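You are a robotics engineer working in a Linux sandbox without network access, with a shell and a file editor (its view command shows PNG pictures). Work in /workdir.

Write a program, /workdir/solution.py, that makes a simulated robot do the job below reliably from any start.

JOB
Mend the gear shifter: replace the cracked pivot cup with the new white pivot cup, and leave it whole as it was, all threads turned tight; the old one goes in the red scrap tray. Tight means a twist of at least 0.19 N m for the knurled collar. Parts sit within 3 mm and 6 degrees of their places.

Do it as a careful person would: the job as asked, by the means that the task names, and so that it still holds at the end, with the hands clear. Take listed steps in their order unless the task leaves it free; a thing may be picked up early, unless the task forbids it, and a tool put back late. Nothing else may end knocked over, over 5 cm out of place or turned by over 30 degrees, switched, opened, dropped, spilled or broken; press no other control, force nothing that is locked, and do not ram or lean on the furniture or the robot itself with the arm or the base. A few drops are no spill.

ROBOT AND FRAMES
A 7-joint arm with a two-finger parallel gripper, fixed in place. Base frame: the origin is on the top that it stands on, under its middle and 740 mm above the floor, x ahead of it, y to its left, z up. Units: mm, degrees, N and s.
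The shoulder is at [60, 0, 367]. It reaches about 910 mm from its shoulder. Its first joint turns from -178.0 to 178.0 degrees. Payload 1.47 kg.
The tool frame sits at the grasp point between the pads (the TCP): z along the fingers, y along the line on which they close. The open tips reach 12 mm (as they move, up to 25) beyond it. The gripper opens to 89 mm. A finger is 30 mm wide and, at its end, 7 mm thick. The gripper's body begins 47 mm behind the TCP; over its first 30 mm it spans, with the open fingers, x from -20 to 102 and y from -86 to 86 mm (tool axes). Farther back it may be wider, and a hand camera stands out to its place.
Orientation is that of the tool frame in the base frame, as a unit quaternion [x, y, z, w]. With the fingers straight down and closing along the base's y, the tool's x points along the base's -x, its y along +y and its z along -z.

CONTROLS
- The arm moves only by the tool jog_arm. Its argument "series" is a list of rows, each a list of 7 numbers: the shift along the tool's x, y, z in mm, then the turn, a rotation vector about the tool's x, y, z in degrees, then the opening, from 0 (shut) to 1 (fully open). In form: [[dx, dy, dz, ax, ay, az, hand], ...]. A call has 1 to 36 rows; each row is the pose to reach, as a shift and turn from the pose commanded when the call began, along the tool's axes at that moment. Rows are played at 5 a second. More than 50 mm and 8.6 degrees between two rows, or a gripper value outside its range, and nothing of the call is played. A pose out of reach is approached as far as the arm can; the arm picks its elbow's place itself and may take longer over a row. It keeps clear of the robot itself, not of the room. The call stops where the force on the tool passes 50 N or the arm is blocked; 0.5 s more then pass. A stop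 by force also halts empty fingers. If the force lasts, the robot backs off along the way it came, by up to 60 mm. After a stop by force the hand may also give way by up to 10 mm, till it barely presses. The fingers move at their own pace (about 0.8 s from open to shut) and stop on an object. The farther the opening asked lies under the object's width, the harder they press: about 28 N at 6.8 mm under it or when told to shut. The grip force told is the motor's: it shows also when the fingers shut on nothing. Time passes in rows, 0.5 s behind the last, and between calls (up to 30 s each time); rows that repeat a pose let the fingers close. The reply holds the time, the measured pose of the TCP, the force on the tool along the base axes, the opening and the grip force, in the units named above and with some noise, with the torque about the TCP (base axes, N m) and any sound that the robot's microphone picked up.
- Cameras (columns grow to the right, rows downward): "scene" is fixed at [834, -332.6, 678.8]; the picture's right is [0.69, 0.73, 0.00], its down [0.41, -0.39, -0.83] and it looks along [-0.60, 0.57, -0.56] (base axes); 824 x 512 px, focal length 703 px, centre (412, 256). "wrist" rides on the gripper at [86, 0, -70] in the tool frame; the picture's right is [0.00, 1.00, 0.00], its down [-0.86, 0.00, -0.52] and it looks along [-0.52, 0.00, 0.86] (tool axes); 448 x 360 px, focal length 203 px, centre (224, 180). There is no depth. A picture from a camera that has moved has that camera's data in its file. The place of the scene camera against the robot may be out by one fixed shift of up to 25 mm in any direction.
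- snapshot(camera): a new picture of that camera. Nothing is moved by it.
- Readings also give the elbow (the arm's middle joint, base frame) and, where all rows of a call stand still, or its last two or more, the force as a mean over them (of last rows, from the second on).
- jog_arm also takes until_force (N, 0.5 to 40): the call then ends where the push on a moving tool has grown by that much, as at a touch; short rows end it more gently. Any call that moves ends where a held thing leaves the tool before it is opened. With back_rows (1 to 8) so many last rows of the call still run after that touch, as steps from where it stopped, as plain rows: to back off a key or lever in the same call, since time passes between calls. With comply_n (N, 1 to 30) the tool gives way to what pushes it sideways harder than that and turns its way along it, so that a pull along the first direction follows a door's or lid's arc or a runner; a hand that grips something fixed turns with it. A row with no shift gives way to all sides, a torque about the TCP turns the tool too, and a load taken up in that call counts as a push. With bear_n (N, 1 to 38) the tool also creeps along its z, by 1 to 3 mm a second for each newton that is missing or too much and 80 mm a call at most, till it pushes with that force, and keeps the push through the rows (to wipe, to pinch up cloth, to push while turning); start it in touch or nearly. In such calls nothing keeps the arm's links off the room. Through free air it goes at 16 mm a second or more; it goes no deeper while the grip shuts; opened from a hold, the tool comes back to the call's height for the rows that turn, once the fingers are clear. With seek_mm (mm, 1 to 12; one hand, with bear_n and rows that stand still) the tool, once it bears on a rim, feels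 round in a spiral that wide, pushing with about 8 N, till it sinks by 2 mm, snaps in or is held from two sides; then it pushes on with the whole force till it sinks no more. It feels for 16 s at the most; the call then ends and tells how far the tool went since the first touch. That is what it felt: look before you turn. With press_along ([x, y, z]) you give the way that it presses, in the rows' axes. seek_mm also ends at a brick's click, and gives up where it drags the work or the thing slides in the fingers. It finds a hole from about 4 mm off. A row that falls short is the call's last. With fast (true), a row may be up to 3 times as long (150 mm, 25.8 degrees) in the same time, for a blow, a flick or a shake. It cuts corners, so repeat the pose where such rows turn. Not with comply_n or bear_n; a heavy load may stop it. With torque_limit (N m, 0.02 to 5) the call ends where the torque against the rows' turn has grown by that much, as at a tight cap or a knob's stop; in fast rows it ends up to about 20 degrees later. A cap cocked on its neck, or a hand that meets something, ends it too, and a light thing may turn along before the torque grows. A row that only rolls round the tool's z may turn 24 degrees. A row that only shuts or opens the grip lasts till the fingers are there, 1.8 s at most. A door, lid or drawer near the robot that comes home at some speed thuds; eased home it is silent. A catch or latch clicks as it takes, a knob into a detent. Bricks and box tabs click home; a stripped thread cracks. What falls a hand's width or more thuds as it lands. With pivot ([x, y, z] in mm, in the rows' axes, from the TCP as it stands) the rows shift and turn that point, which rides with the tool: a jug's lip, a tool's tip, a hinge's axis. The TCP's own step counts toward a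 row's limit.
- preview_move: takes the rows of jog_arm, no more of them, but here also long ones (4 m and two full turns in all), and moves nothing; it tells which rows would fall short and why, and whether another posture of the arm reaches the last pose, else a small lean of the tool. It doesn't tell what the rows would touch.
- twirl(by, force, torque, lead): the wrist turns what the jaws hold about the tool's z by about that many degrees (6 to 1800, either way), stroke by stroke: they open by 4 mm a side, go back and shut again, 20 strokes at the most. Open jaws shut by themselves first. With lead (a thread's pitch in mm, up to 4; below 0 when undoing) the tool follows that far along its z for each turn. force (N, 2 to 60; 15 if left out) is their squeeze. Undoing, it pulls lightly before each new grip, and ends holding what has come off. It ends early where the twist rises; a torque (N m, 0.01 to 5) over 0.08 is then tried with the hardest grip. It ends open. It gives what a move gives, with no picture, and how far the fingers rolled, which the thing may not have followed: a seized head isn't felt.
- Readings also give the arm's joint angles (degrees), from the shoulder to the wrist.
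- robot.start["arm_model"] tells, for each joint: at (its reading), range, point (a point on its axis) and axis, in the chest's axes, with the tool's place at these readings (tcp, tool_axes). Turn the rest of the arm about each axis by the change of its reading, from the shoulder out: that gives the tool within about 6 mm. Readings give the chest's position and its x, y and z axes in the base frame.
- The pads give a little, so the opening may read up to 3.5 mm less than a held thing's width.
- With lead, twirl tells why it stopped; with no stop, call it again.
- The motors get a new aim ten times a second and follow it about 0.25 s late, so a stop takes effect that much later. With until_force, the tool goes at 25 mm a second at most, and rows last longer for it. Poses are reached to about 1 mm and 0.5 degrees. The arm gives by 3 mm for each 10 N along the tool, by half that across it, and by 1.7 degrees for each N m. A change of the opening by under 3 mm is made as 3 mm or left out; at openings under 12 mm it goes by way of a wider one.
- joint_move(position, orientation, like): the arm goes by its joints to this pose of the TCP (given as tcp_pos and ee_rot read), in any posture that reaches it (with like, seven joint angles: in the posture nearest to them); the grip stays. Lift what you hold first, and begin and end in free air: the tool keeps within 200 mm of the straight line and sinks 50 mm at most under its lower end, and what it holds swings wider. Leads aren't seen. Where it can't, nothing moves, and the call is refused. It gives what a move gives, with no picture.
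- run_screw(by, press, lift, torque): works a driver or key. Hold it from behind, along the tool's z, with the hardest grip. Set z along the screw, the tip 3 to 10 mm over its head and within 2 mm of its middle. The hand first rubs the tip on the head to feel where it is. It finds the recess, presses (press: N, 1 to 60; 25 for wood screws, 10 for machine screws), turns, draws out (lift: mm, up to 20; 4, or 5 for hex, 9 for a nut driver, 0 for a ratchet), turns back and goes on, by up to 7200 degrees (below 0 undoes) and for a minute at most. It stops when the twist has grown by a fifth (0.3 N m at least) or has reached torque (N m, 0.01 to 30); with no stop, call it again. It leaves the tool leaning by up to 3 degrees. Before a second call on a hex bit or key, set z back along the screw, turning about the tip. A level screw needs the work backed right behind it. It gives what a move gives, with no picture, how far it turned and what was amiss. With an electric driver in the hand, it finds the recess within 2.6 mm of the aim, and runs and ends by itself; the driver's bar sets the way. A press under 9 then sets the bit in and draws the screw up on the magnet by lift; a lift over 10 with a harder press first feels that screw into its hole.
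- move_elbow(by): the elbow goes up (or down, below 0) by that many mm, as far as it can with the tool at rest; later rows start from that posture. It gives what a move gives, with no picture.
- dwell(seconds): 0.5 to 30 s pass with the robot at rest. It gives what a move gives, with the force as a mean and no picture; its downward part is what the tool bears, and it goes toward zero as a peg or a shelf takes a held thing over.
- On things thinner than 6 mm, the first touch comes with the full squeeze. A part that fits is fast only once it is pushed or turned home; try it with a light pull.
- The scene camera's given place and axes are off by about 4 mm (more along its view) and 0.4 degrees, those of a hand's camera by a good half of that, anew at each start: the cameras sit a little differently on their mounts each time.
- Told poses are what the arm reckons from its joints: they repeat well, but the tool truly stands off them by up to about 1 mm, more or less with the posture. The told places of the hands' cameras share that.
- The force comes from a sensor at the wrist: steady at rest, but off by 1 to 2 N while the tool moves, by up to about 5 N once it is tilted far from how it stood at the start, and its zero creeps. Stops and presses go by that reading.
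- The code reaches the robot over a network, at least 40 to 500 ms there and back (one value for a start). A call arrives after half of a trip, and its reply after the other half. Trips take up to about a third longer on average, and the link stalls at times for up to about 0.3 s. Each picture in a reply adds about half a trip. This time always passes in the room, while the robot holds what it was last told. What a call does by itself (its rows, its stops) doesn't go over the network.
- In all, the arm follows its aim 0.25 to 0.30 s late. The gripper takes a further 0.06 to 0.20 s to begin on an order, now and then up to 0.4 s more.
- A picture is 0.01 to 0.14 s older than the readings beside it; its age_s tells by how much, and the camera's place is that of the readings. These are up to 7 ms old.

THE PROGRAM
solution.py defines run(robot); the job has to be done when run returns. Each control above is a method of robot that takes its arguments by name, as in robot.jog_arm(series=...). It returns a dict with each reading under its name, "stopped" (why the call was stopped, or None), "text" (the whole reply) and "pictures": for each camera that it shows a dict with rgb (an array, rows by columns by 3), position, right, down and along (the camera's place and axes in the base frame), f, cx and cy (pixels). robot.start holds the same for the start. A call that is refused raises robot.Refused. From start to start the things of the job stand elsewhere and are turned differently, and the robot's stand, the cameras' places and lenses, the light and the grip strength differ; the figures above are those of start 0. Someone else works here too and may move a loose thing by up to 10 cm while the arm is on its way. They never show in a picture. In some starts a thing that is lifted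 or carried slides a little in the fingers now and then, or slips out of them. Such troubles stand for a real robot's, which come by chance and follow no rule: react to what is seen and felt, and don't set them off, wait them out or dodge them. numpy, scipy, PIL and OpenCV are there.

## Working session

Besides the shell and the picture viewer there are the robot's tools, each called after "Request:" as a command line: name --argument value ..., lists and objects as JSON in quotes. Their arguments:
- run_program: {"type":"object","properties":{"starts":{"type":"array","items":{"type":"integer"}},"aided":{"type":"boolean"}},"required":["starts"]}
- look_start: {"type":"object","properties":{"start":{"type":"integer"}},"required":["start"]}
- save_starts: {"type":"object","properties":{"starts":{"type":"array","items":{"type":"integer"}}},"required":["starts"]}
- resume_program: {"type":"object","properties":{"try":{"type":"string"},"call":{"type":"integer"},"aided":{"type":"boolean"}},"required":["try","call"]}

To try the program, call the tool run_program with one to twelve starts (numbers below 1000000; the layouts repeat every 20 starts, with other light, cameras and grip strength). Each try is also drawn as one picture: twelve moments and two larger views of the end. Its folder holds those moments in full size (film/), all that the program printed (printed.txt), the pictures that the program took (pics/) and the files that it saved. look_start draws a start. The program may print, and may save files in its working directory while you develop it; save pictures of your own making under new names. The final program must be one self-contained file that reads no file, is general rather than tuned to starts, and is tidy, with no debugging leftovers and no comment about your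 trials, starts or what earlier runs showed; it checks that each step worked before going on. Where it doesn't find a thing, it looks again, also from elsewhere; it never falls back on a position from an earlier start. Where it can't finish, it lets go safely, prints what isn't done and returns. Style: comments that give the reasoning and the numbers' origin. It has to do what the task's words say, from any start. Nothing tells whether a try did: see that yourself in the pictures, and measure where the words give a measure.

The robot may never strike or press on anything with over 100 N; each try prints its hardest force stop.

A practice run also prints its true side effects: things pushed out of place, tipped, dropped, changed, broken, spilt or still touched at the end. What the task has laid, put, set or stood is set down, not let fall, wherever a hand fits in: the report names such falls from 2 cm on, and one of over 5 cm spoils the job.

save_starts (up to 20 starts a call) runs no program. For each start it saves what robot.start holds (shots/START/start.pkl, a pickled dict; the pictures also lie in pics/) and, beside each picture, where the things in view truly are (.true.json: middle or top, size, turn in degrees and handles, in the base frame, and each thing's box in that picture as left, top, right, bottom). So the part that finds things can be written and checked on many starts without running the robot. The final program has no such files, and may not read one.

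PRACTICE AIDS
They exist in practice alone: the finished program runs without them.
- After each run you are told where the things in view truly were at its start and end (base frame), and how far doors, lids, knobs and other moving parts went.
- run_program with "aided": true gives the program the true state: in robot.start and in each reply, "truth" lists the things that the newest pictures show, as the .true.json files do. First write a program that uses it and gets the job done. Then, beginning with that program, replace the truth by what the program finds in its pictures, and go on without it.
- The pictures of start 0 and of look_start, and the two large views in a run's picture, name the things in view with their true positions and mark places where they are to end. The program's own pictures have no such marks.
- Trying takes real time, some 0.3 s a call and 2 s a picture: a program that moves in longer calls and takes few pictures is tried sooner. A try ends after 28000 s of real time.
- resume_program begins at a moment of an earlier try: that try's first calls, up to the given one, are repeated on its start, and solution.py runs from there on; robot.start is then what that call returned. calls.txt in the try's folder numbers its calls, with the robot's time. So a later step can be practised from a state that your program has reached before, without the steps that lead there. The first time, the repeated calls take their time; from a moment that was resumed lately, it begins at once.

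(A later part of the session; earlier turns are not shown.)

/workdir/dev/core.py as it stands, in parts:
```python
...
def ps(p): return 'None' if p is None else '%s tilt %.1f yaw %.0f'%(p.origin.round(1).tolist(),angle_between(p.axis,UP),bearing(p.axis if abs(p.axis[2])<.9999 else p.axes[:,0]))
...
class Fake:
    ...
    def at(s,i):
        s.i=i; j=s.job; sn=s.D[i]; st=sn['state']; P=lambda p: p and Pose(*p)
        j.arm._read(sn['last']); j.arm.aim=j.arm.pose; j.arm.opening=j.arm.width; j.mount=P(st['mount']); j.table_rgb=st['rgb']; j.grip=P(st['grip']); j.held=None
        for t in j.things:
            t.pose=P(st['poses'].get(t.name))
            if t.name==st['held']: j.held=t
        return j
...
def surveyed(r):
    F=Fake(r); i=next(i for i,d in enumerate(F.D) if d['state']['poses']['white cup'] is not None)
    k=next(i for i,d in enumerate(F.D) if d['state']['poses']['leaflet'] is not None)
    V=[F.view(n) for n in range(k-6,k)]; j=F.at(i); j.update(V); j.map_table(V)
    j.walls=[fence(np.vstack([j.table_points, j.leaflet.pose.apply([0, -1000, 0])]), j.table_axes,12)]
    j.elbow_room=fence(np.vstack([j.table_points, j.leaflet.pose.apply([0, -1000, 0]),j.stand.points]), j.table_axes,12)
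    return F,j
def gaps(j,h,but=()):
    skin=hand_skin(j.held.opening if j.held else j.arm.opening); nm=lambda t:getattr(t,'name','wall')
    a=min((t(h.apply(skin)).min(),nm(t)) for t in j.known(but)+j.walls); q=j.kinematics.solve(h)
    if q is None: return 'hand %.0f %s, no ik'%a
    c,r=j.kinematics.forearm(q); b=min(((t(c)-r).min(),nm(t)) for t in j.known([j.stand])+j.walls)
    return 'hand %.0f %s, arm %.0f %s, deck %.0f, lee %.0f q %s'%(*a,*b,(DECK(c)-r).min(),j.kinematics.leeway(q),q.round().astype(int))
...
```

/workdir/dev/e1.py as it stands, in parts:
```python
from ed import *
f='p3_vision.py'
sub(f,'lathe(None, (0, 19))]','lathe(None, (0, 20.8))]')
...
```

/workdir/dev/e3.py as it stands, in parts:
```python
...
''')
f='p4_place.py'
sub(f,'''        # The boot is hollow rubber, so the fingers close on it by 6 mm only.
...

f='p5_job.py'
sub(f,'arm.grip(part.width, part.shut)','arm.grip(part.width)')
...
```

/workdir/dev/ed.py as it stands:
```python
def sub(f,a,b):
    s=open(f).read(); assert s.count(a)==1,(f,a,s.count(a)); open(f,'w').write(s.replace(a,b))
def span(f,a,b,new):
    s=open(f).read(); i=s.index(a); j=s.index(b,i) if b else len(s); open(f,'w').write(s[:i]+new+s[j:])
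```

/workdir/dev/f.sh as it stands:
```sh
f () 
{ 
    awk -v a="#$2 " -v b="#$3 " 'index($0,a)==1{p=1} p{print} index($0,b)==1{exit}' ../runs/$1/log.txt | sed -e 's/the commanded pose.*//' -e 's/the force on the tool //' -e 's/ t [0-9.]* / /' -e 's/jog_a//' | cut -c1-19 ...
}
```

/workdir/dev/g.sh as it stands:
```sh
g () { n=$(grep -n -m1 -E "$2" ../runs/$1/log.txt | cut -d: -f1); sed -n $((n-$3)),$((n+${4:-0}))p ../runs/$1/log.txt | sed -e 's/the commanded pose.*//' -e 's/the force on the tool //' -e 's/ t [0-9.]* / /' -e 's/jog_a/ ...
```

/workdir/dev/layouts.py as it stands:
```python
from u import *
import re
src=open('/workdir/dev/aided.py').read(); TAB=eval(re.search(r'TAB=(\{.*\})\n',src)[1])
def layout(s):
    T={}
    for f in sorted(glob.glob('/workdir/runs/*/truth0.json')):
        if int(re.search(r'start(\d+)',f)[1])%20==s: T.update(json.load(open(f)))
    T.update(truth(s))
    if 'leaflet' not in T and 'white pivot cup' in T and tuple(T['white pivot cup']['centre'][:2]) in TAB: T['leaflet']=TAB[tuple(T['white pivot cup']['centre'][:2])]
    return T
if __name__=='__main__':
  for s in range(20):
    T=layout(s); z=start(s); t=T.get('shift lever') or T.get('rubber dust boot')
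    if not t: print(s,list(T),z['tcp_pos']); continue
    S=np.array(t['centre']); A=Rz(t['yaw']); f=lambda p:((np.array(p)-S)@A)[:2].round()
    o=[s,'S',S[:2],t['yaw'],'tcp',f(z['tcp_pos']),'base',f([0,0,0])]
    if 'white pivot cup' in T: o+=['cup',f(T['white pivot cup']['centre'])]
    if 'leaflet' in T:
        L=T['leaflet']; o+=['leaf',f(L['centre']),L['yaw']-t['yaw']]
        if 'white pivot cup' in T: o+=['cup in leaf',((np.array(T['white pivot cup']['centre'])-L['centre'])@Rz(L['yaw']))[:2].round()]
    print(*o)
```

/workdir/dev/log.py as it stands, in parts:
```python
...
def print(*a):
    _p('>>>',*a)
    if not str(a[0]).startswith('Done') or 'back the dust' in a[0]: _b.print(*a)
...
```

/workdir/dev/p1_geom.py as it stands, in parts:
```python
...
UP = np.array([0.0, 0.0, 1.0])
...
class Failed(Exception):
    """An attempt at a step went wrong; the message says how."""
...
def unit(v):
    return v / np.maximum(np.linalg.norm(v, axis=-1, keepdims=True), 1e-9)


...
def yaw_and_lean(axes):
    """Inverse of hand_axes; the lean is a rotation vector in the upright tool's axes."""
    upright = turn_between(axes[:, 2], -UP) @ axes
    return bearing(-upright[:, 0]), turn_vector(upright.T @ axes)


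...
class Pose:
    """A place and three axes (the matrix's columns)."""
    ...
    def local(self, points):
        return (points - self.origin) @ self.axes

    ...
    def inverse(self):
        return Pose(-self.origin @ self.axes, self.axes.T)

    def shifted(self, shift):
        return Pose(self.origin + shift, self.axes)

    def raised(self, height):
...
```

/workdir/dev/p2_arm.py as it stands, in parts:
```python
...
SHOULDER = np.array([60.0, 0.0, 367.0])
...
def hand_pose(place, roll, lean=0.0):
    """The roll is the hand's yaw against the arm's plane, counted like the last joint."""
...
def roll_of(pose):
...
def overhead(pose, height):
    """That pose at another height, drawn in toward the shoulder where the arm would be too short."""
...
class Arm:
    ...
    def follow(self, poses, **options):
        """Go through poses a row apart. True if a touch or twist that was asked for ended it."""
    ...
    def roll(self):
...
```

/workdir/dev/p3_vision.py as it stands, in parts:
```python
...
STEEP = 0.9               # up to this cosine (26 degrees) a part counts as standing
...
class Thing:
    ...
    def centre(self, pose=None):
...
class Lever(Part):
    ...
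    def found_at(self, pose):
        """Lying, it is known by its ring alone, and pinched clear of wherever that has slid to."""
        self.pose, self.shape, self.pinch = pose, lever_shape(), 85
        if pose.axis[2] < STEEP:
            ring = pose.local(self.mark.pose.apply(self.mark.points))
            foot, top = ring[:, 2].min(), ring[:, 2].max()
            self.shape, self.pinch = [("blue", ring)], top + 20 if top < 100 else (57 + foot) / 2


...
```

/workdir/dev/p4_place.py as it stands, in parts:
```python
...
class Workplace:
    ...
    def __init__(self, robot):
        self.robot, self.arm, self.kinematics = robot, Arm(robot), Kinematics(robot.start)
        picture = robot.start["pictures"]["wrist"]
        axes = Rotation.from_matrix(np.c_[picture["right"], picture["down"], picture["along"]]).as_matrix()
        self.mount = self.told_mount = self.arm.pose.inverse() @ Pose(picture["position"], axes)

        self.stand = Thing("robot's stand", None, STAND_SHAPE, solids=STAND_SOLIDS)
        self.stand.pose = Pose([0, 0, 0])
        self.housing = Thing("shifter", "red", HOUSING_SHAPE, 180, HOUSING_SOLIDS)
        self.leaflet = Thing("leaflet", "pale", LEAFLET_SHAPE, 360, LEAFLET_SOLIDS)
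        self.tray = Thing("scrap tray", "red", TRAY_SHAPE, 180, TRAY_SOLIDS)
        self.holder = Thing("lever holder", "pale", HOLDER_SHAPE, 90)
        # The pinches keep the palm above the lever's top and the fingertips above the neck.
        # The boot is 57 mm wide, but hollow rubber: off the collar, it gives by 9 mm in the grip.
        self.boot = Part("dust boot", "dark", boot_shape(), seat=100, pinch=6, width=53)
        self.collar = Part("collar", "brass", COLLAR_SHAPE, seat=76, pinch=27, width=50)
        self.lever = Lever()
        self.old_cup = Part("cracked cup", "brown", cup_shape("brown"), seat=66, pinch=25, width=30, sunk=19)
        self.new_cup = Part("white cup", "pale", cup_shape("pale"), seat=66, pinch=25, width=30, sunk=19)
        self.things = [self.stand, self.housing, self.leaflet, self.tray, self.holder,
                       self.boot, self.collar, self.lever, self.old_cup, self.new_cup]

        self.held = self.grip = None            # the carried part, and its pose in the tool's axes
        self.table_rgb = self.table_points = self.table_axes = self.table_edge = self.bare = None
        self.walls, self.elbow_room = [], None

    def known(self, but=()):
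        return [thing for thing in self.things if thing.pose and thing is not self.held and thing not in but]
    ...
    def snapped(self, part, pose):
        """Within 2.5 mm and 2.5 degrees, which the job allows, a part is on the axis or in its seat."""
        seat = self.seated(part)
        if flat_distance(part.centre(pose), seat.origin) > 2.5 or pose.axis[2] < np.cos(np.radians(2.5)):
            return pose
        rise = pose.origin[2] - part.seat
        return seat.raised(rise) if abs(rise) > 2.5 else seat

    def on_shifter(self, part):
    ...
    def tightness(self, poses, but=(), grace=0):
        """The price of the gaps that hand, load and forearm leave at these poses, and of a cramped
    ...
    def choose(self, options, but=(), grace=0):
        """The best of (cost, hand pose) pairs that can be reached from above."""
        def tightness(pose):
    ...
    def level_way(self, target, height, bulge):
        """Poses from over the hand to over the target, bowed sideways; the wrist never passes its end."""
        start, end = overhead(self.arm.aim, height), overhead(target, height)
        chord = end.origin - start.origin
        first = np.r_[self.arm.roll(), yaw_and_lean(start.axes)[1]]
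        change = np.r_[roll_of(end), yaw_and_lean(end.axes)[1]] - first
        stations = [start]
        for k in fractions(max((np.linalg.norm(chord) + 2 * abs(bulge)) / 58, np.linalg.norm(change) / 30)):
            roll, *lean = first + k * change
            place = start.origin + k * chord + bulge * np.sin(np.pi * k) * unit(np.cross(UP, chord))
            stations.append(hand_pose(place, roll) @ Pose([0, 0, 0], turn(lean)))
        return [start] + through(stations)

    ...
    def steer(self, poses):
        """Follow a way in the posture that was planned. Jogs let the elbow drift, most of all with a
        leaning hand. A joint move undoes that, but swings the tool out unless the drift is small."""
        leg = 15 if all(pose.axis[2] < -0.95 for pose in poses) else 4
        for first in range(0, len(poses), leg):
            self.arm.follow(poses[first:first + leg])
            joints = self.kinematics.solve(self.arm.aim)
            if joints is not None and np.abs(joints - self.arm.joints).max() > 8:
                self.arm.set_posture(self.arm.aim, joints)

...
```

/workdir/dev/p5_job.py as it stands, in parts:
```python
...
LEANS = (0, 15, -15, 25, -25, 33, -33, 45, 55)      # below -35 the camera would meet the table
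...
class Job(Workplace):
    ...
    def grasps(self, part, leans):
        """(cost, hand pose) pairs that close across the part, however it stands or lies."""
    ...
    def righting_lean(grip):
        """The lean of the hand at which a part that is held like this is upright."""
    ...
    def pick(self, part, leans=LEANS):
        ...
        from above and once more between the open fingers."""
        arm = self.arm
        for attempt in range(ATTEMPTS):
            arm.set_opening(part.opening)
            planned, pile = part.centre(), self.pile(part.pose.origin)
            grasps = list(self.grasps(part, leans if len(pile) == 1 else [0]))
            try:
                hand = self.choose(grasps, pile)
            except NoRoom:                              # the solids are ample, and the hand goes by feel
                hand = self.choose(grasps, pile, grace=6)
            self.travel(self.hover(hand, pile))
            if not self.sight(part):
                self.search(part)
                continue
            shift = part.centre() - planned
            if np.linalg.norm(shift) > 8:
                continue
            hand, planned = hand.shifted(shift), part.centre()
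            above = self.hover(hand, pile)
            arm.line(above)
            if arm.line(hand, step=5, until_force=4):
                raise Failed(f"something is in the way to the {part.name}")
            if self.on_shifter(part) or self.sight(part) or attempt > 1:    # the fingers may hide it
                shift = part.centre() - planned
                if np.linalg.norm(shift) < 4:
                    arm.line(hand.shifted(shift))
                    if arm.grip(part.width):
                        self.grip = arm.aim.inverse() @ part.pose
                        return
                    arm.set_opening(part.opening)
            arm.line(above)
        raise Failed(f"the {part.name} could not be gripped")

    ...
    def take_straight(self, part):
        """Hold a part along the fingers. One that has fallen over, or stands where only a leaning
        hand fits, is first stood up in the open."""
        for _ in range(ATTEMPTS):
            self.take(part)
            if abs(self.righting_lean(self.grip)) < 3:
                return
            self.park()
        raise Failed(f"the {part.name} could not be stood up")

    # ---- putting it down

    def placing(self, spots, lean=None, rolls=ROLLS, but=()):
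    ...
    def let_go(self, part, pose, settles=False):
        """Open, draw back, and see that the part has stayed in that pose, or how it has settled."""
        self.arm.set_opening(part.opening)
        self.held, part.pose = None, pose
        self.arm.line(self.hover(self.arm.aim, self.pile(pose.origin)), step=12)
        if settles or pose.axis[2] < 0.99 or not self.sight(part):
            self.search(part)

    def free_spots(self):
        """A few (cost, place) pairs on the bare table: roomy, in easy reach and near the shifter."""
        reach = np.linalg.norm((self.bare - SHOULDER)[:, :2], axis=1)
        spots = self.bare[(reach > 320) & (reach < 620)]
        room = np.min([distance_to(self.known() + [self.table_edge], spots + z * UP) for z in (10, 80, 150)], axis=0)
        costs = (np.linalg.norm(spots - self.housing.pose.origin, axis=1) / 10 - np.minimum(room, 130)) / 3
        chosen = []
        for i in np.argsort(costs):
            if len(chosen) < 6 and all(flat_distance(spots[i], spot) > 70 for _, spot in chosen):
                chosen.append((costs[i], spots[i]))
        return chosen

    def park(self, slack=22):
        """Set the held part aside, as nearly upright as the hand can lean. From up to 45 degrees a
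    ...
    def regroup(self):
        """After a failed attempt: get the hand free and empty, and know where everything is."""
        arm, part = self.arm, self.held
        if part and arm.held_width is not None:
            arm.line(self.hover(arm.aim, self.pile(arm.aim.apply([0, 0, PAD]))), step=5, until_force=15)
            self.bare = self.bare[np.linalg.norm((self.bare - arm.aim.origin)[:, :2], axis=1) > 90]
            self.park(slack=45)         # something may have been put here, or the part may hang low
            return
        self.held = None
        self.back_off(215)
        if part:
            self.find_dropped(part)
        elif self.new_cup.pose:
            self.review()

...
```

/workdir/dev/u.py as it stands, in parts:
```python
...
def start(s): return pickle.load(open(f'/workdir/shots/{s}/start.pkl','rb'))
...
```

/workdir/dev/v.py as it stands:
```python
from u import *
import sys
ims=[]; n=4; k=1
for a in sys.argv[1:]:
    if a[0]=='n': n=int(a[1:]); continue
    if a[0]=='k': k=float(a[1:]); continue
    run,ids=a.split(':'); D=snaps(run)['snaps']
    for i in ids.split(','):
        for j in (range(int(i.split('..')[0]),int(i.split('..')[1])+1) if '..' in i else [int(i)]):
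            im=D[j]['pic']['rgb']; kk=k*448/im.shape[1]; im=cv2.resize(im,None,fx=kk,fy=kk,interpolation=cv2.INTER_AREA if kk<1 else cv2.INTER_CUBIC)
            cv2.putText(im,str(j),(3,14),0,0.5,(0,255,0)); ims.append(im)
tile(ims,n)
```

```bash
cd /workdir/dev && . ./g.sh; python3 t20.py 019_start101 42 new_cup | head -17; python3 t20.py 019_start111 73 boot | head -17; python3 v.py n3 k1 019_start101:39..41 019_start111:70..72; grep -n -E "PLAN none|>>>|  > |  <" ../runs/019_start103/log.txt | tail -42 | cut -c1-100
```

```text
robot's stand [0.0, 0.0, 0.0] tilt 0.0 yaw 0
shifter [330.4, 90.5, 0.0] tilt 0.0 yaw -0
leaflet [457.1, 349.3, 0.0] tilt 0.0 yaw 5
scrap tray [9.5, 363.0, 0.0] tilt 0.0 yaw -0
lever holder [600.9, 110.3, 0.0] tilt 0.0 yaw 90
dust boot [518.4, -11.1, 0.0] tilt 0.0 yaw -20
collar [659.5, -11.2, -0.0] tilt 0.0 yaw -20
lever [600.9, 110.2, 4.0] tilt 0.0 yaw -7
cracked cup [9.2, 361.9, 4.0] tilt 0.0 yaw 79
white cup [603.8, -0.6, 15.9] tilt 89.6 yaw 27
opening 51
roll 154 lean 15 [-10.  -7.  13.  19.  52.  98. 168.] hand -10 collar, arm 61 lever, deck 426, lee 66 q [  4  54   0  84  -7  56 161]
roll -26 lean -15 [-10.  -7.  13.  19.  52.  98. 168.] hand -10 collar, arm 61 lever, deck 426, lee 90 q [  4  54   0  84  -7  56 -19]
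roll -27 lean 45 [-11.  -2.   8.  28.  60.  98. 165.] hand -11 collar, arm 49 dust boot, deck 292, lee 2 q [ -19   44   16  115  133   21 -169]
roll 154 lean 0 [-12.  -4.  16.  19.  54. 101. 171.] hand -12 collar, arm 64 lever, deck 386, lee 90 q [  1  45   0 103   0  31 154]
roll -26 lean 0 [-12.  -4.  16.  19.  54. 101. 171.] hand -12 collar, arm 64 lever, deck 386, lee 90 q [  1  45   0 103   0  31 -26]
roll 155 lean 55 [-14. -11.   7.  23.  47.  94. 120.] hand -14 collar, no ik
robot's stand [0.0, 0.0, 0.0] tilt 0.0 yaw 0
shifter [261.8, -134.7, 0.0] tilt 0.0 yaw 135
leaflet [554.6, -14.5, 0.0] tilt 0.0 yaw -54
scrap tray [227.3, 285.6, 0.0] tilt 0.0 yaw 135
lever holder [466.7, -310.8, 0.0] tilt 0.0 yaw 45
dust boot [439.1, -380.3, 31.6] tilt 120.9 yaw 117
collar [261.8, -134.7, 76.0] tilt 0.0 yaw 0
lever [261.8, -134.7, 37.5] tilt 0.0 yaw 0
cracked cup [226.8, 284.8, 4.0] tilt 0.0 yaw 93
white cup [261.8, -134.7, 66.0] tilt 0.0 yaw 0
opening 74
roll 19 lean -33 [ -8.   3.  16.  36.  95. 161. 161.] hand -8 lever holder, arm 96 dust boot, deck 370, lee 90 q [-49  64   0  67   8  82  12]
roll 19 lean -25 [-10.   3.  18.  38.  97. 168. 168.] hand -10 lever holder, arm 94 dust boot, deck 371, lee 90 q [-48  55   0  82   7  67  12]
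roll 19 lean -15 [-13.   4.  21.  40. 100. 180. 180.] hand -13 lever holder, arm 92 dust boot, deck 345, lee 90 q [-46  47   0  97   5  51  13]
roll 19 lean 33 [-15.  -5.  15.  35.  95. 175. 245.] hand -15 lever holder, arm 84 lever holder, deck 241, lee 3 q [ -47   37    1  120 -132   14  148]
roll 19 lean 45 [-15.  -7.  13.  33.  93. 173. 230.] hand -15 lever holder, no ik
roll 19 lean 0 [-16.   4.  24.  44. 104. 184. 206.] hand -16 lever holder, arm 90 dust boot, deck 290, lee 90 q [-45  39   0 115   0  26  19]
321:  > search cracked cup
322:  > inspect cracked cup
360:  < inspect False [261.6, -134.1, 66.0] tilt 0.0 yaw 0
371:  > inspect cracked cup
392:  < inspect True [431.3, -78.1, 29.0] tilt 180.0 yaw 4
393:  < search None [431.3, -78.1, 29.0] tilt 180.0 yaw 4
394:  > pick cracked cup
430:  > lower
433:  > let_go cracked cup
436:  > search cracked cup
437:  > inspect cracked cup
452:   PLAN none
453:>>> Attempt 2 failed: the hand has no room there.
454:  > regroup
457:  > review
481:  > pick cracked cup
507:  > lower
510:  > let_go cracked cup
513:  > search cracked cup
514:  > inspect cracked cup
516:   PLAN none
517:>>> Attempt 3 failed: the hand has no room there.
518:  > regroup
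521:  > review
545:  > pick cracked cup
571:  > lower
574:  > let_go cracked cup
577:  > search cracked cup
578:  > inspect cracked cup
595:   PLAN none
596:>>> Attempt 4 failed: the hand has no room there.
597:  > regroup
600:  > review
623:  > pick cracked cup
650:  > lower
653:  > let_go cracked cup
656:  > search cracked cup
657:  > inspect cracked cup
659:   PLAN none
660:>>> Attempt 5 failed: the hand has no room there.
661:>>> Not done: put the cracked cup in the scrap tray; put in the white cup; put back the lever wi
664:>>> cpu 78 snaps 78
```

View /workdir/dev/a.png

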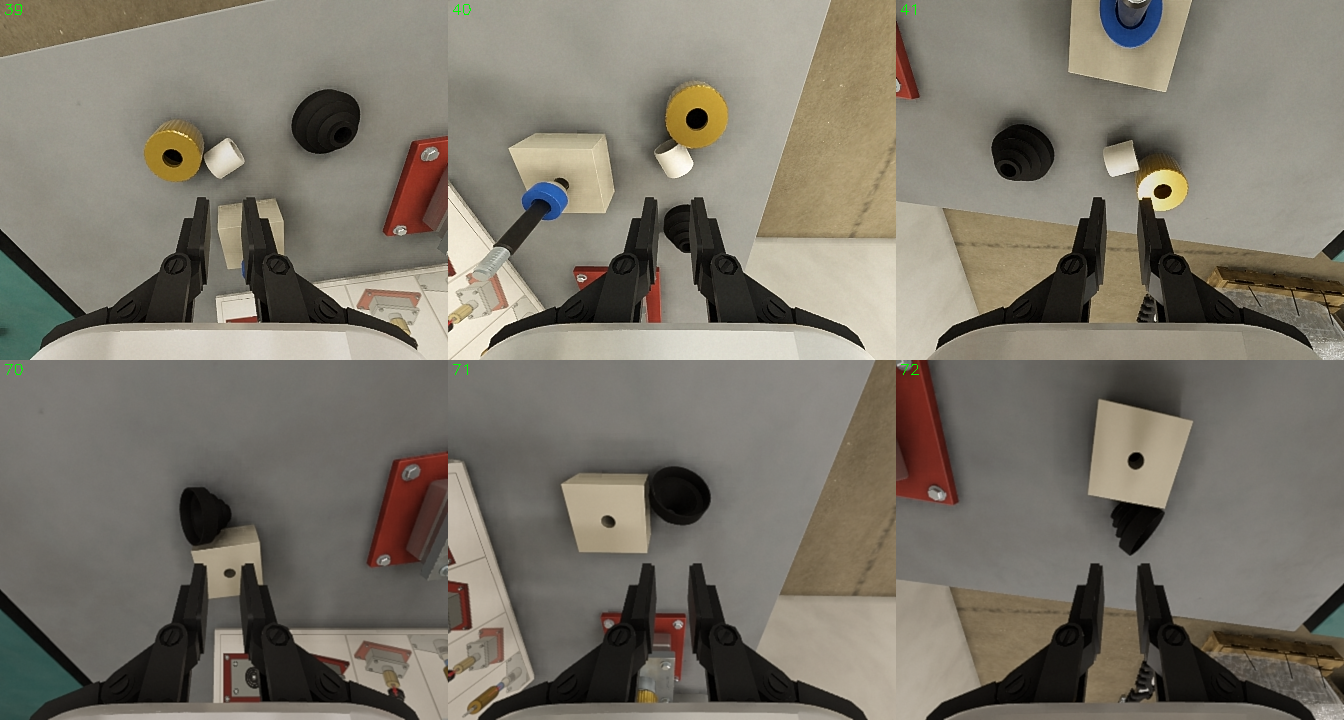

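```bash
cd /workdir/dev && . ./f.sh; f 019_start106 490 506; echo; grep -n -E "PLAN none|>>>|  > (pick|park)|  <|T knurled" ../runs/019_start118/log.txt | sed -n '/could not be stood/q;p' | tail -42 | cut -c1-100; echo;  grep -n -E "FIT white|>>>|  <|T white" ../runs/019_start114/log.txt | sed -n '/nowhere/q;p' | tail -22 | cut -c1-120
```

```text
#490  {'until_force': 4} [-4.1, -516.7, 33.8] yaw 96 lean 0 15 F [-0.1, -0.4, -0.3] Tz 0.03 w 32.9 0.1 q [-102, 38, 6, 126, 14, 1, -28]
#491 snap 71 wrist
   FIT lever 1 views [3.3, -588.7, 12.4] tilt 88.4 yaw 96 q 0.64
#492   [-4.1, -516.3, 33.6] yaw 96 lean 0 15 F [-0.1, -0.3, -0.3] Tz 0.02 w 32.9 0.1 q [-102, 38, 6, 126, 14, 1, -28]
#493   [-4.1, -515.9, 33.4] yaw 96 lean 0 15 F [-0.22, -0.17, -0.34] Tz 0.01 w 24.3 27.4 q [-102, 38, 6, 127, 14, 1, -28]
#494   [-4.1, -516.0, 33.4] yaw 96 lean 0 15 F [-0.08, -0.37, -0.4] Tz 0.02 w 33.6 0.0 q [-102, 38, 6, 127, 14, 1, -28]
#495   [-4.1, -516.2, 93.1] yaw 96 lean 0 15 F [0.1, -0.5, -0.6] Tz 0.01 w 33.6 0.0 q [-100, 28, 4, 130, 14, 8, -27]
#496   [-4.4, -516.2, 93.2] yaw 96 lean 0 15 F [-0.04, -0.56, -0.51] Tz 0.02 w 33.6 0.0 q [-100, 28, 4, 130, 14, 8, -27]
   PLAN ([-4.5, -515.9, 33.6], 'roll -13', [0.0, 15.0, -0.0]) tight 3 0.2s
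   PLAN [94, 0] tight 0 0.0s
#497   [-4.4, -516.2, 93.2] yaw 96 lean 0 15 F [-0.1, -0.4, -0.5] Tz 0.02 w 33.6 0.1 q [-100, 28, 4, 130, 14, 8, -27]
#498 snap 72 wrist
      T shift lever [-3.0, -527.0, 13.0] -158.0 87 [-5.0, 31.0]
      T blue seat ring [-6.0, -497.0, 15.0] -143.0 90 [-2.0, 32.0]
   FIT lever 1 views [3.7, -588.6, 12.4] tilt 88.4 yaw 96 q 0.67
#499   [-4.4, -516.2, 93.2] yaw 96 lean 0 15 F [-0.2, -0.4, -0.6] Tz 0.02 w 33.6 0.1 q [-100, 28, 4, 130, 14, 8, -27]
#500  {'until_force': 4} [-4.4, -516.1, 33.5] yaw 96 lean 0 15 F [0.0, -0.5, -0.3] Tz 0.02 w 33.6 0.0 q [-102, 38, 6, 126, 14, 1, -29]
#501 snap 73 wrist
   FIT lever 1 views [3.7, -588.6, 12.4] tilt 88.4 yaw 96 q 0.64
#502   [-4.3, -515.9, 33.6] yaw 96 lean 0 15 F [-0.11, -0.45, -0.27] Tz 0.03 w 33.6 0.0 q [-102, 38, 6, 127, 15, 1, -29]
#503   [-4.3, -515.9, 33.5] yaw 96 lean 0 15 F [-0.14, -0.46, -0.27] Tz 0.03 w 24.3 27.9 q [-102, 38, 6, 127, 15, 1, -29]
#504   [-4.4, -515.9, 33.5] yaw 96 lean 0 15 F [-0.1, -0.46, -0.26] Tz 0.03 w 33.6 0.1 q [-102, 38, 6, 127, 15, 1, -29]
#505   [-4.5, -515.7, 94.1] yaw 96 lean 0 15 F [-0.2, -0.5, -0.4] Tz 0.03 w 33.6 0.1 q [-100, 28, 3, 130, 14, 8, -27]
#506   [-4.6, -515.9, 93.8] yaw 96 lean 0 15 F [-0.03, -0.32, -0.38] Tz 0.01 w 33.6 0.0 q [-100, 28, 3, 130, 14, 8, -27]

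545:>>> Attempt 1 failed: the part slipped out of the fingers.
574:  < inspect True [650.1, 109.6, 4.0] tilt 0.0 yaw -0
575:  < search None [650.1, 109.6, 4.0] tilt 0.0 yaw -0
576:  > pick lever
608:>>> Done: put back the lever with its seat ring.
609:  > pick collar
626:>>> INJECT collar foot 96 [486.8, 166.5, 142.5]
629:>>> Attempt 1 failed: the part slipped out of the fingers.
642:      T knurled collar [596.0, 172.0, 18.0] -124.0 180 [0.0, 36.0]
674:  < inspect True [595.9, 171.8, 36.0] tilt 180.0 yaw 5
675:  < search None [595.9, 171.8, 36.0] tilt 180.0 yaw 5
676:  > pick collar
693:  > park
698:>>> Attempt 2 failed: the part slipped out of the fingers.
712:      T knurled collar [599.0, 210.0, 18.0] -123.0 180 [0.0, 36.0]
744:  < inspect True [599.6, 209.5, 36.0] tilt 180.0 yaw -5
745:  < search None [599.6, 209.5, 36.0] tilt 180.0 yaw -5
746:  > pick collar
764:  > park
790:      T knurled collar [381.0, -33.0, 25.0] -170.0 90 [-6.0, 56.0]
806:  < inspect True [384.2, -50.7, 24.9] tilt 88.2 yaw 99
807:  < search None [384.2, -50.7, 24.9] tilt 88.2 yaw 99
808:  > pick collar
825:  > park
851:      T knurled collar [546.0, 226.0, 25.0] -175.0 90 [-8.0, 58.0]
865:  < inspect True [547.6, 208.5, 24.3] tilt 88.8 yaw 94
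866:  < search None [547.6, 208.5, 24.3] tilt 88.8 yaw 94
867:  > pick collar
885:  > park
908:      T knurled collar [536.0, 224.0, 25.0] -167.0 90 [-4.0, 54.0]
922:  < inspect True [539.9, 206.9, 25.4] tilt 89.5 yaw 103
923:  < search None [539.9, 206.9, 25.4] tilt 89.5 yaw 103
924:  > pick collar
942:  > park
964:      T knurled collar [536.0, 223.0, 25.0] -167.0 90 [-2.0, 52.0]
978:  < inspect True [539.6, 205.6, 25.0] tilt 89.6 yaw 103
979:  < search None [539.6, 205.6, 25.0] tilt 89.6 yaw 103
980:  > pick collar
998:  > park
1020:      T knurled collar [548.0, 226.0, 25.0] -172.0 90 [-3.0, 54.0]
1034:  < inspect True [550.9, 208.1, 25.3] tilt 89.2 yaw 97
1035:  < search None [550.9, 208.1, 25.3] tilt 89.2 yaw 97

53:>>> Done: find the shifter, the white cup and the tray.
83:>>> Done: take off the dust boot.
157:>>> Done: unscrew the collar.
195:>>> Done: lift out the lever with its seat ring.
236:>>> Done: put the cracked cup in the scrap tray.
254:   FIT white cup 1 views [740.2, -33.0, 0.0] tilt 0.0 yaw 0 q 0.69
258:   FIT white cup 1 views [739.9, -30.7, 0.0] tilt 0.0 yaw 0 q 0.59
269:>>> INJECT white cup foot 188 [611.1, -123.2, 229.9]
272:>>> Attempt 1 failed: the part slipped out of the fingers.
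287:      T white pivot cup [587.0, -77.0, 18.0] -98.0 0 [3.0, 32.0]
304:   FIT white cup 3 views [457.7, -159.6, 42.7] tilt 90.0 yaw 30 q 0.18
305:  < inspect False [262.2, -134.9, 66.0] tilt 0.0 yaw 0
314:   FIT white cup 3 views [364.3, -145.9, 15.1] tilt 90.0 yaw -64 q 0.42
332:   FIT white cup 3 views [364.5, -122.4, 132.7] tilt 90.0 yaw 150 q 0.32
350:   FIT white cup 3 views [263.2, -249.0, -11.3] tilt 90.0 yaw 30 q 0.28
370:   FIT white cup 3 views [293.5, -242.9, 2.0] tilt 90.0 yaw 150 q 0.20
371:  < inspect False [262.2, -134.9, 66.0] tilt 0.0 yaw 0
381:   FIT white cup 3 views [286.8, -246.7, 15.1] tilt 90.0 yaw 131 q 0.37
400:   FIT white cup 3 views [290.0, -211.6, 39.7] tilt 90.0 yaw 150 q 0.23
417:   FIT white cup 3 views [281.6, -151.7, 101.3] tilt 90.0 yaw -90 q 0.28
434:   FIT white cup 3 views [266.9, -246.2, -4.5] tilt 90.0 yaw 30 q 0.22
435:  < inspect False [262.2, -134.9, 66.0] tilt 0.0 yaw 0
```

```bash
cd /workdir/dev && sed -n 808,836p ../runs/019_start118/log.txt | sed -e 's/the commanded pose.*//' -e 's/the force on the tool //' -e 's/ t [0-9.]* / /' -e 's/jog_a//' | cut -c1-150 | grep -E "PLAN|lower|until|w 50.0"; sed -n 836,1250p ../runs/019_start118/log.txt | grep -E "PLAN \(.*(33|55|45|25|15)\.0, -?0.0\]|> pick|> park|>>>" | cut -c1-120
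cat > t23.py <<'E'
from core import *
F,j=surveyed('019_start103'); j=F.at(48); t=hand_pose(np.array([227.2,284.8,128.5]),-135)
print(j.arm.roll())
for h in (128.5,200,300):
    for p in j.level_way(t,h,0)[::2]: print(h,round(roll_of(p)),gaps(j,p))
E
python3 t23.py
```

```text
   PLAN ([380.7, -29.1, 45.1], 'roll -104', [-0.0, 15.0, 0.0]) tight 5 0.3s
   PLAN [135, 0] tight 1 0.2s
#518  {'until_force': 4} [381.0, -30.3, 45.3] yaw -81 lean -0 15 F [1.2, -0.3, 0.3] Tz 0.04 w 71.2 0.1 q [5, 21, -11, 149, 53, 23, -156]
#521   [380.9, -30.2, 45.2] yaw -81 lean 0 15 F [1.18, -0.21, 0.67] Tz 0.04 w 50.0 27.5 q [5, 21, -11, 149, 53, 23, -156]
#522  {'until_force': 15} [380.6, -30.2, 104.7] yaw -81 lean 0 15 F [1.2, -0.2, -0.3] Tz 0.03 w 50.0 27.6 q [8, 7, -18, 153, 34, 30, -140]
   PLAN ([546.1, 198.7, 47.9], 'roll -76', [-0.0, 55.0, -0.0]) tight 5 2.7s
   PLAN [238, 0] tight 0 0.1s
#523   [397.1, -7.6, 138.6] yaw -80 lean 0 19 F [1.4, 0.0, -0.4] Tz 0.05 w 50.0 27.6 q [9, 3, -18, 150, 31, 38, -135]
#524 joint  [397.3, -8.0, 138.4] yaw -80 lean 0 19 F [1.2, -0.3, -0.3] Tz 0.04 w 50.0 27.0 q [-7, 3, -2, 150, 30, 38, -134]
#525   [447.0, 61.7, 198.7] yaw -78 lean -0 31 F [1.4, -0.4, -0.3] Tz 0.08 w 50.0 27.7 q [-5, 5, 0, 136, 37, 55, -133]
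#526   [488.6, 118.4, 163.1] yaw -79 lean -0 41 F [1.5, -0.6, -0.2] Tz 0.11 w 50.0 27.3 q [-5, 19, 4, 127, 49, 56, -138]
#527   [530.3, 175.8, 117.6] yaw -81 lean 0 51 F [1.3, -0.8, -0.8] Tz 0.12 w 50.0 27.8 q [-7, 35, 10, 115, 58, 56, -142]
#528 joint  [529.9, 176.2, 118.7] yaw -81 lean -0 51 F [1.3, -0.6, -0.4] Tz 0.13 w 50.0 27.6 q [-2, 35, 5, 115, 60, 58, -144]
#529   [546.2, 199.2, 104.7] yaw -81 lean -0 55 F [1.3, -0.8, -0.5] Tz 0.11 w 50.0 27.5 q [-3, 41, 7, 110, 63, 59, -144]
#530   [546.1, 199.0, 108.0] yaw -82 lean 0 55 F [1.3, -0.5, -0.4] Tz 0.13 w 50.0 27.2 q [-3, 40, 7, 110, 63, 59, -144]
  > lower
  > pick collar
   PLAN ([546.0, 230.2, 44.2], 'roll -69', [0.0, 15.0, -0.0]) tight 0 0.3s
  > park
   PLAN ([546.1, 198.8, 47.9], 'roll -76', [-0.0, 55.0, -0.0]) tight 5 2.7s
  > pick collar
   PLAN ([535.0, 228.2, 44.9], 'roll -77', [-0.0, 15.0, 0.0]) tight 0 0.3s
  > park
   PLAN ([546.1, 198.9, 47.8], 'roll -76', [0.0, 55.0, 0.0]) tight 5 2.6s
  > pick collar
   PLAN ([534.8, 226.9, 44.5], 'roll -77', [-0.0, 15.0, -0.0]) tight 0 0.2s
  > park
   PLAN ([546.1, 198.9, 47.8], 'roll -76', [0.0, 55.0, 0.0]) tight 5 2.5s
>>> Attempt 3 failed: the collar could not be stood up.
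  > pick collar
   PLAN ([548.2, 229.8, 45.0], 'roll -72', [-0.0, 15.0, -0.0]) tight 0 0.2s
  > park
   PLAN ([546.1, 198.8, 47.9], 'roll -76', [-0.0, 55.0, -0.0]) tight 5 2.1s
  > pick collar
   PLAN ([546.4, 230.0, 45.1], 'roll -73', [-0.0, 15.0, -0.0]) tight 0 0.2s
  > park
   PLAN ([546.1, 198.9, 47.9], 'roll -76', [0.0, 55.0, 0.0]) tight 5 2.1s
  > pick collar
   PLAN ([536.6, 227.1, 44.5], 'roll -70', [-0.0, 15.0, -0.0]) tight 0 0.2s
  > park
   PLAN ([546.1, 198.8, 47.9], 'roll -76', [0.0, 55.0, 0.0]) tight 5 1.8s
  > pick collar
   PLAN ([550.2, 228.7, 45.2], 'roll -69', [-0.0, 15.0, 0.0]) tight 0 0.2s
  > park
   PLAN ([546.1, 198.8, 47.9], 'roll -76', [-0.0, 55.0, -0.0]) tight 5 1.8s
-0.040690490671966006
128.5 0 hand 8 wall, arm 36 wall, deck 165, lee 86 q [ 60  -1   0 158   0  23   0]
128.5 -14 hand 10 wall, arm 36 wall, deck 165, lee 86 q [ 60  -1   0 158   0  23 -14]
128.5 -27 hand -3 wall, arm 36 wall, deck 165, lee 86 q [ 60  -1   0 158   0  23 -27]
128.5 -41 hand -17 wall, arm 36 wall, deck 165, lee 86 q [ 60  -1   0 158   0  23 -40]
128.5 -54 hand -24 wall, arm 36 wall, deck 165, lee 86 q [ 60  -1   0 158   0  23 -54]
128.5 -68 hand -26 wall, arm 36 wall, deck 165, lee 86 q [ 60  -1   0 158   0  23 -67]
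128.5 -81 hand -26 wall, arm 36 wall, deck 165, lee 86 q [ 60  -1   0 158   0  23 -81]
128.5 -95 hand -25 wall, arm 36 wall, deck 165, lee 86 q [ 60  -1   0 158   0  23 -94]
128.5 -108 hand -19 wall, arm 36 wall, deck 165, lee 86 q [  60   -1    0  158    0   23 -108]
128.5 -122 hand -7 wall, arm 36 wall, deck 165, lee 86 q [  60   -1    0  158    0   23 -121]
128.5 -135 hand 11 wall, arm 36 wall, deck 165, lee 86 q [  60   -1    0  158    0   23 -135]
200 0 hand 8 wall, arm 36 wall, deck 227, lee 90 q [ 60 -14   0 155   0  39   0]
200 -14 hand 10 wall, arm 36 wall, deck 227, lee 90 q [ 60 -14   0 155   0  39 -14]
200 -27 hand -3 wall, arm 36 wall, deck 227, lee 90 q [ 60 -14   0 155   0  39 -27]
200 -41 hand -17 wall, arm 36 wall, deck 227, lee 90 q [ 60 -14   0 155   0  39 -40]
200 -54 hand -24 wall, arm 36 wall, deck 227, lee 90 q [ 60 -14   0 155   0  39 -54]
200 -68 hand -26 wall, arm 36 wall, deck 227, lee 90 q [ 60 -14   0 155   0  39 -67]
200 -81 hand -26 wall, arm 36 wall, deck 227, lee 90 q [ 60 -14   0 155   0  39 -81]
200 -95 hand -25 wall, arm 36 wall, deck 227, lee 90 q [ 60 -14   0 155   0  39 -94]
200 -108 hand -19 wall, arm 36 wall, deck 227, lee 90 q [  60  -14    0  155    0   39 -108]
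200 -122 hand -7 wall, arm 36 wall, deck 227, lee 90 q [  60  -14    0  155    0   39 -121]
200 -135 hand 11 wall, arm 36 wall, deck 227, lee 90 q [  60  -14    0  155    0   39 -135]
300 0 hand 8 wall, arm 36 wall, deck 320, lee 90 q [ 60 -26   0 146   0  60   0]
300 -14 hand 10 wall, arm 36 wall, deck 320, lee 90 q [ 60 -26   0 146   0  60 -14]
300 -27 hand -3 wall, arm 36 wall, deck 320, lee 90 q [ 60 -26   0 146   0  60 -27]
300 -41 hand -17 wall, arm 36 wall, deck 320, lee 90 q [ 60 -26   0 146   0  60 -40]
300 -54 hand -24 wall, arm 36 wall, deck 320, lee 90 q [ 60 -26   0 146   0  60 -54]
300 -68 hand -26 wall, arm 36 wall, deck 320, lee 90 q [ 60 -26   0 146   0  60 -67]
300 -81 hand -26 wall, arm 36 wall, deck 320, lee 90 q [ 60 -26   0 146   0  60 -81]
300 -95 hand -25 wall, arm 36 wall, deck 320, lee 90 q [ 60 -26   0 146   0  60 -94]
300 -108 hand -19 wall, arm 36 wall, deck 320, lee 90 q [  60  -26    0  146    0   60 -108]
300 -122 hand -7 wall, arm 36 wall, deck 320, lee 90 q [  60  -26    0  146    0   60 -121]
300 -135 hand 11 wall, arm 36 wall, deck 320, lee 90 q [  60  -26    0  146    0   60 -135]
```

```bash
cd /workdir/dev && sed -n 860,885p ../runs/019_start118/log.txt | cut -c1-150; cat > t23.py <<'E'
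from core import *
F,j=surveyed('019_start118'); j=F.at(int(sys.argv[1])); part=j.collar; j.arm.opening=71; print(ps(part.pose))
for c,h in j.grasps(part,LEANS): print('%.0f roll %.0f lean %.0f right %.0f'%(c,roll_of(h),yaw_and_lean(h.axes)[1][1],j.righting_lean(h.inverse()@part.pose)),gaps(j,h,[part]),j.tightness([h.raised(z) for z in (0,20,40,60)],[part]),[round(min(j.tightness([overhead(h,z)],[part]),999)) for z in range(135,400,30)])
E
python3 t23.py $(sed -n 867,885p ../runs/019_start118/log.txt | grep -m1 -o "snap [0-9]*" | cut -d' ' -f2)
```

```text
#544 jog_a  t 1001.4 [544.8, 208.7, 140.1] yaw 122 lean 0 0 F [1.0, 0.1, 0.2] Tz 0.0 w 71.2 0.2 q [40, 28, -17, 115, 12, 40, 73]
#545 joint  t 1002.5 [545.4, 207.8, 140.1] yaw 122 lean 0 -0 F [1.2, -0.2, 0.2] Tz 0.0 w 71.2 0.0 q [23, 26, 0, 115, 0, 38, 81]
#546 jog_a  t 1003.9 [544.8, 208.4, 140.9] yaw 103 lean 0 -0 F [1.0, 0.1, 0.0] Tz 0.0 w 71.2 0.0 q [27, 26, -4, 115, 3, 38, 98]
#547 snap 83 wrist
   FIT collar 3 views [545.9, 244.4, 24.5] tilt 90.0 yaw -90 q 0.67
  < inspect True [547.6, 208.5, 24.3] tilt 88.8 yaw 94
  < search None [547.6, 208.5, 24.3] tilt 88.8 yaw 94
  > pick collar
#548 jog_a  t 1008.6 [544.9, 208.4, 140.9] yaw 103 lean 0 -0 F [1.04, -0.02, 0.04] Tz 0.0 w 71.2 0.1 q [27, 26, -4, 115, 3, 38, 98]
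   PLAN ([546.0, 230.2, 44.2], 'roll -69', [0.0, 15.0, -0.0]) tight 0 0.3s
   PLAN [140, 0] tight 0 0.1s
#549 jog_a  t 1012.6 [545.1, 220.4, 140.8] yaw -164 lean -0 8 F [1.1, -0.1, 0.2] Tz 0.0 w 71.2 0.0 q [12, 24, 12, 122, -13, 27, 19]
#550 joint  t 1013.7 [545.5, 220.5, 140.8] yaw -164 lean 0 8 F [1.0, -0.2, 0.3] Tz 0.0 w 71.2 0.1 q [24, 24, 0, 122, -2, 26, 11]
#551 jog_a  t 1016.7 [546.0, 230.4, 140.7] yaw -86 lean 0 15 F [1.4, -0.1, 0.3] Tz 0.04 w 71.2 0.1 q [-8, 30, 30, 117, 0, 32, -75]
#552 joint  t 1018.1 [546.0, 229.4, 140.7] yaw -86 lean 0 15 F [1.3, -0.3, 0.3] Tz 0.04 w 71.2 0.1 q [21, 26, 1, 116, 25, 36, -93]
#553 jog_a  t 1019.1 [545.7, 230.4, 104.3] yaw -86 lean 0 15 F [1.3, -0.2, 0.4] Tz 0.04 w 71.2 0.0 q [20, 31, 2, 116, 26, 31, -95]
#554 snap 84 wrist
   FIT collar 1 views [547.7, 207.7, 24.3] tilt 88.8 yaw 94 q 0.84
#555 jog_a  t 1020.2 [546.4, 228.9, 104.2] yaw -86 lean 0 15 F [1.0, -0.2, 0.4] Tz 0.02 w 71.2 0.0 q [20, 31, 2, 116, 26, 31, -95]
#556 jog_a {'until_force': 4} t 1023.2 [546.7, 229.8, 44.0] yaw -86 lean 0 15 F [1.3, -0.1, 0.3] Tz 0.04 w 71.2 0.2 q [18, 40, 5, 114, 28, 25, -98]
#557 snap 85 wrist
   FIT collar 1 views [547.6, 207.0, 24.3] tilt 88.8 yaw 93 q 0.78
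#558 jog_a  t 1024.3 [546.3, 228.7, 44.0] yaw -86 lean 0 15 F [1.2, -0.1, 0.2] Tz 0.04 w 71.2 0.1 q [18, 40, 5, 114, 28, 25, -98]
#559 jog_a  t 1025.9 [546.3, 228.9, 44.1] yaw -86 lean 0 15 F [1.16, -0.18, 0.32] Tz 0.04 w 50.0 27.4 q [18, 40, 5, 114, 28, 25, -98]
#560 jog_a {'until_force': 15} t 1028.9 [546.1, 228.8, 104.2] yaw -86 lean 0 15 F [1.2, -0.2, -0.6] Tz 0.03 w 50.0 27.4 q [19, 31, 3, 116, 25, 31, -94
  > park
[547.6, 208.5, 24.3] tilt 88.8 yaw 94
143 roll 112 lean 0 right -89 hand 45 leaflet, arm 80 leaflet, deck 332, lee 90 q [ 26  41   0 111   0  29 112] 0.0 [0, 0, 0, 0, 0, 0, 0, 0, 0]
112 roll 112 lean 15 right -74 hand 23 leaflet, arm 36 leaflet, deck 343, lee 89 q [ 31  44  -1 102 -19  42 131] 5.135874747986028 [0, 0, 0, 0, 0, 0, 0, 0, 0]
178 roll 111 lean -15 right -104 hand 47 leaflet, arm 95 collar, deck 327, lee 83 q [ 20  40   3 114  30  25  81] 0.0 [0, 0, 0, 0, 0, 0, 0, 0, 0]
91 roll 112 lean 25 right -64 hand 4 leaflet, arm 0 leaflet, deck 344, lee 89 q [ 35  49  -1  95 -26  53 139] inf [11, 2, 0, 0, 0, 0, 0, 0, 0]
201 roll 111 lean -25 right -114 hand 39 lever holder, arm 91 collar, deck 335, lee 78 q [ 15  41   5 113  48  28  61] 0.0 [0, 0, 0, 0, 0, 0, 0, 0, 0]
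74 roll 113 lean 33 right -56 hand -10 leaflet, arm -28 leaflet, deck 344, lee 88 q [ 38  53  -2  88 -30  62 143] inf [52, 11, 0, 0, 0, 0, 0, 0, 0]
219 roll 110 lean -33 right -122 hand 37 lever holder, arm 89 collar, deck 342, lee 75 q [ 12  42   5 112  59  34  49] 1.0779017376663858 [0, 0, 0, 0, 0, 0, 0, 0, 0]
49 roll 113 lean 45 right -44 hand -25 leaflet, arm -66 leaflet, deck 338, lee 88 q [ 42  62  -2  75 -34  76 145] inf [999, 999, 11, 0, 0, 0, 0, 0, 0]
31 roll 113 lean 55 right -34 hand -26 leaflet, arm -66 leaflet, deck 317, lee 88 q [ 45  72  -2  62 -37  88 145] inf [999, 999, 130, 4, 0, 0, 0, 0, 0]
32 roll -68 lean 0 right 89 hand 4 leaflet, arm 80 leaflet, deck 332, lee 90 q [ 26  41   0 111   0  29 -68] 60.37181084971521 [16, 0, 0, 0, 0, 0, 0, 0, 0]
55 roll -69 lean 15 right 104 hand 37 leaflet, arm 95 collar, deck 327, lee 83 q [ 20  40   3 114  30  25 -99] 0.0 [0, 0, 0, 0, 0, 0, 0, 0, 0]
31 roll -68 lean -15 right 74 hand -2 leaflet, arm 36 leaflet, deck 343, lee 89 q [ 31  44  -1 102 -19  42 -49] inf [999, 160, 1, 0, 0, 0, 0, 0, 0]
78 roll -69 lean 25 right 114 hand 49 shifter, arm 91 collar, deck 335, lee 78 q [  15   41    5  113   48   28 -119] 0.0 [0, 0, 0, 0, 0, 0, 0, 0, 0]
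30 roll -68 lean -25 right 64 hand -3 leaflet, arm 0 leaflet, deck 344, lee 89 q [ 35  49  -1  95 -26  53 -41] inf [999, 999, 35, 0, 0, 0, 0, 0, 0]
97 roll -70 lean 33 right 122 hand 39 shifter, arm 89 collar, deck 342, lee 75 q [  12   42    5  112   59   34 -131] 0.0 [0, 0, 0, 0, 0, 0, 0, 0, 0]
30 roll -67 lean -33 right 56 hand -10 leaflet, arm -28 leaflet, deck 344, lee 88 q [ 38  53  -2  88 -30  62 -37] inf [999, 999, 999, 8, 0, 0, 0, 0, 0]
125 roll -70 lean 45 right 134 hand 25 lever holder, arm 75 lever holder, deck 348, lee 66 q [   6   46    5  110   69   45 -144] 2.771238441198144 [0, 0, 0, 0, 0, 0, 0, 0, 0]
148 roll -70 lean 55 right 144 hand 8 lever holder, arm 55 lever holder, deck 346, lee 62 q [   2   50    5  107   73   54 -151] 25.4974329551351 [0, 0, 0, 0, 0, 0, 0, 0, 0]
```

```bash
cd /workdir/dev && cat > e8.py <<'E'
from ed import *
P,J='p4_place.py','p5_job.py'
sub(P,'''        leg = 15 if all(pose.axis[2] < -0.95 for pose in poses) else 4
        for first in range(0, len(poses), leg):
            self.arm.follow(poses[first:first + leg])
''','''        rows = 20 if all(pose.axis[2] < -0.95 for pose in poses) else 5
        for leg in np.array_split(poses, np.ceil(len(poses) / rows)):
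            self.arm.follow(list(leg))
''')
sub(P,'''        first = np.r_[self.arm.roll(), yaw_and_lean(start.axes)[1]]
''','''        aside = unit(np.cross(UP, chord if np.linalg.norm(chord) > 30 else start.origin - SHOULDER))
        first = np.r_[self.arm.roll(), yaw_and_lean(start.axes)[1]]
''')
sub(P,'np.sin(np.pi * k) * unit(np.cross(UP, chord))','np.sin(np.pi * k) * aside')
sub(P,'''        return seat.raised(rise) if abs(rise) > 2.5 else seat
''','''        return seat if -8 < rise < 2.5 else seat.raised(rise)       # it can't be lower than its seat
''')
sub(P,'''        self.walls, self.elbow_room = [], None
''','''        self.walls, self.elbow_room = [], None
        self.shunned = []                       # places where putting something down did not go well
''')
sub(J,'''            except NoRoom:                              # the solids are ample, and the hand goes by feel
                hand = self.choose(grasps, pile, grace=6)
''','''            except NoRoom:      # one finger goes in close beside the part, and may shove it a little
                hand = self.choose([(cost + abs(y) / 2, grasp @ Pose([0, y, 0]))
                                    for cost, grasp in grasps for y in (0, 9, -9, 17, -17)], pile, grace=5)
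''')
sub(J,'''                    if arm.grip(part.width):
                        self.grip = arm.aim.inverse() @ part.pose
''','''                    if arm.grip(part.width):
                        grip = arm.aim.inverse() @ part.pose
                        self.grip = grip.shifted([0, -part.centre(grip)[1], 0])     # the fingers centre it
''')
sub(J,'''                return
            self.park()
        raise Failed(f"the {part.name} could not be stood up")''','''                return
            self.park()
            if part.pose.axis[2] < STEEP:
                self.shunned.append(part.centre())
        raise Failed(f"the {part.name} could not be stood up")''')
sub(J,'''        chosen = []
''','''        for place in self.shunned:
            costs += 25 * (np.linalg.norm((spots - place)[:, :2], axis=1) < 90)
        chosen = []
''')
sub(J,'''            self.bare = self.bare[np.linalg.norm((self.bare - arm.aim.origin)[:, :2], axis=1) > 90]
''','''            self.shunned.append(arm.aim.origin)
''')
sub('p3_vision.py','top + 20 if top < 100 else (57 + foot) / 2','top + 19 if top < 108 else (62 + foot) / 2')
sub(J,'if settles or pose.axis[2] < 0.99 or','if settles or abs(pose.axis[2]) < 0.99 or')
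E
python3 e8.py; cat > t23.py <<'E'
from core import *
for r,i,n in (('019_start101',42,'new_cup'),('019_start111',73,'boot'),('018_start114',24,'old_cup')):
    F,j=surveyed(r); j=F.at(i); part=getattr(j,n); j.arm.opening=part.opening; G=list(j.grasps(part,LEANS)); t=time.time()
    h=j.choose([(cost + abs(y) / 2, grasp @ Pose([0, y, 0])) for cost, grasp in G for y in (0, 9, -9, 17, -17)], [part], grace=5)
    print(r,h.local(part.centre()),roll_of(h),yaw_and_lean(h.axes)[1],gaps(j,h,[part]),time.time()-t)
E
python3 t23.py; python3 sim.py 3 7; grep -n "" ../runs/019_start101/calls.txt | sed -n '210,216p' | cut -c1-120
```

```text
3 -46 -35 -31 -18 -87 -32 -35 -46 21s
7 -127 -97 -67 -89 -53 -89 -87 -127 21s
210:210 429.2 s jog_arm
211:211 430.7 s jog_arm
212:212 432.3 s dwell
213:213 433.7 s jog_arm
214:214 435.3 s jog_arm
215:215 438.9 s dwell
216:216 439.0 s snapshotTraceback (most recent call last):
  File "/workdir/dev/t23.py", line 4, in <module>
    h=j.choose([(cost + abs(y) / 2, grasp @ Pose([0, y, 0])) for cost, grasp in G for y in (0, 9, -9, 17, -17)], [part], grace=5)
  File "p4_place", line 126, in choose
  File "p4_place", line 28, in roomiest
    t.pose=P(st['poses'].get(t.name))
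core.NoRoom: the hand has no room there
```

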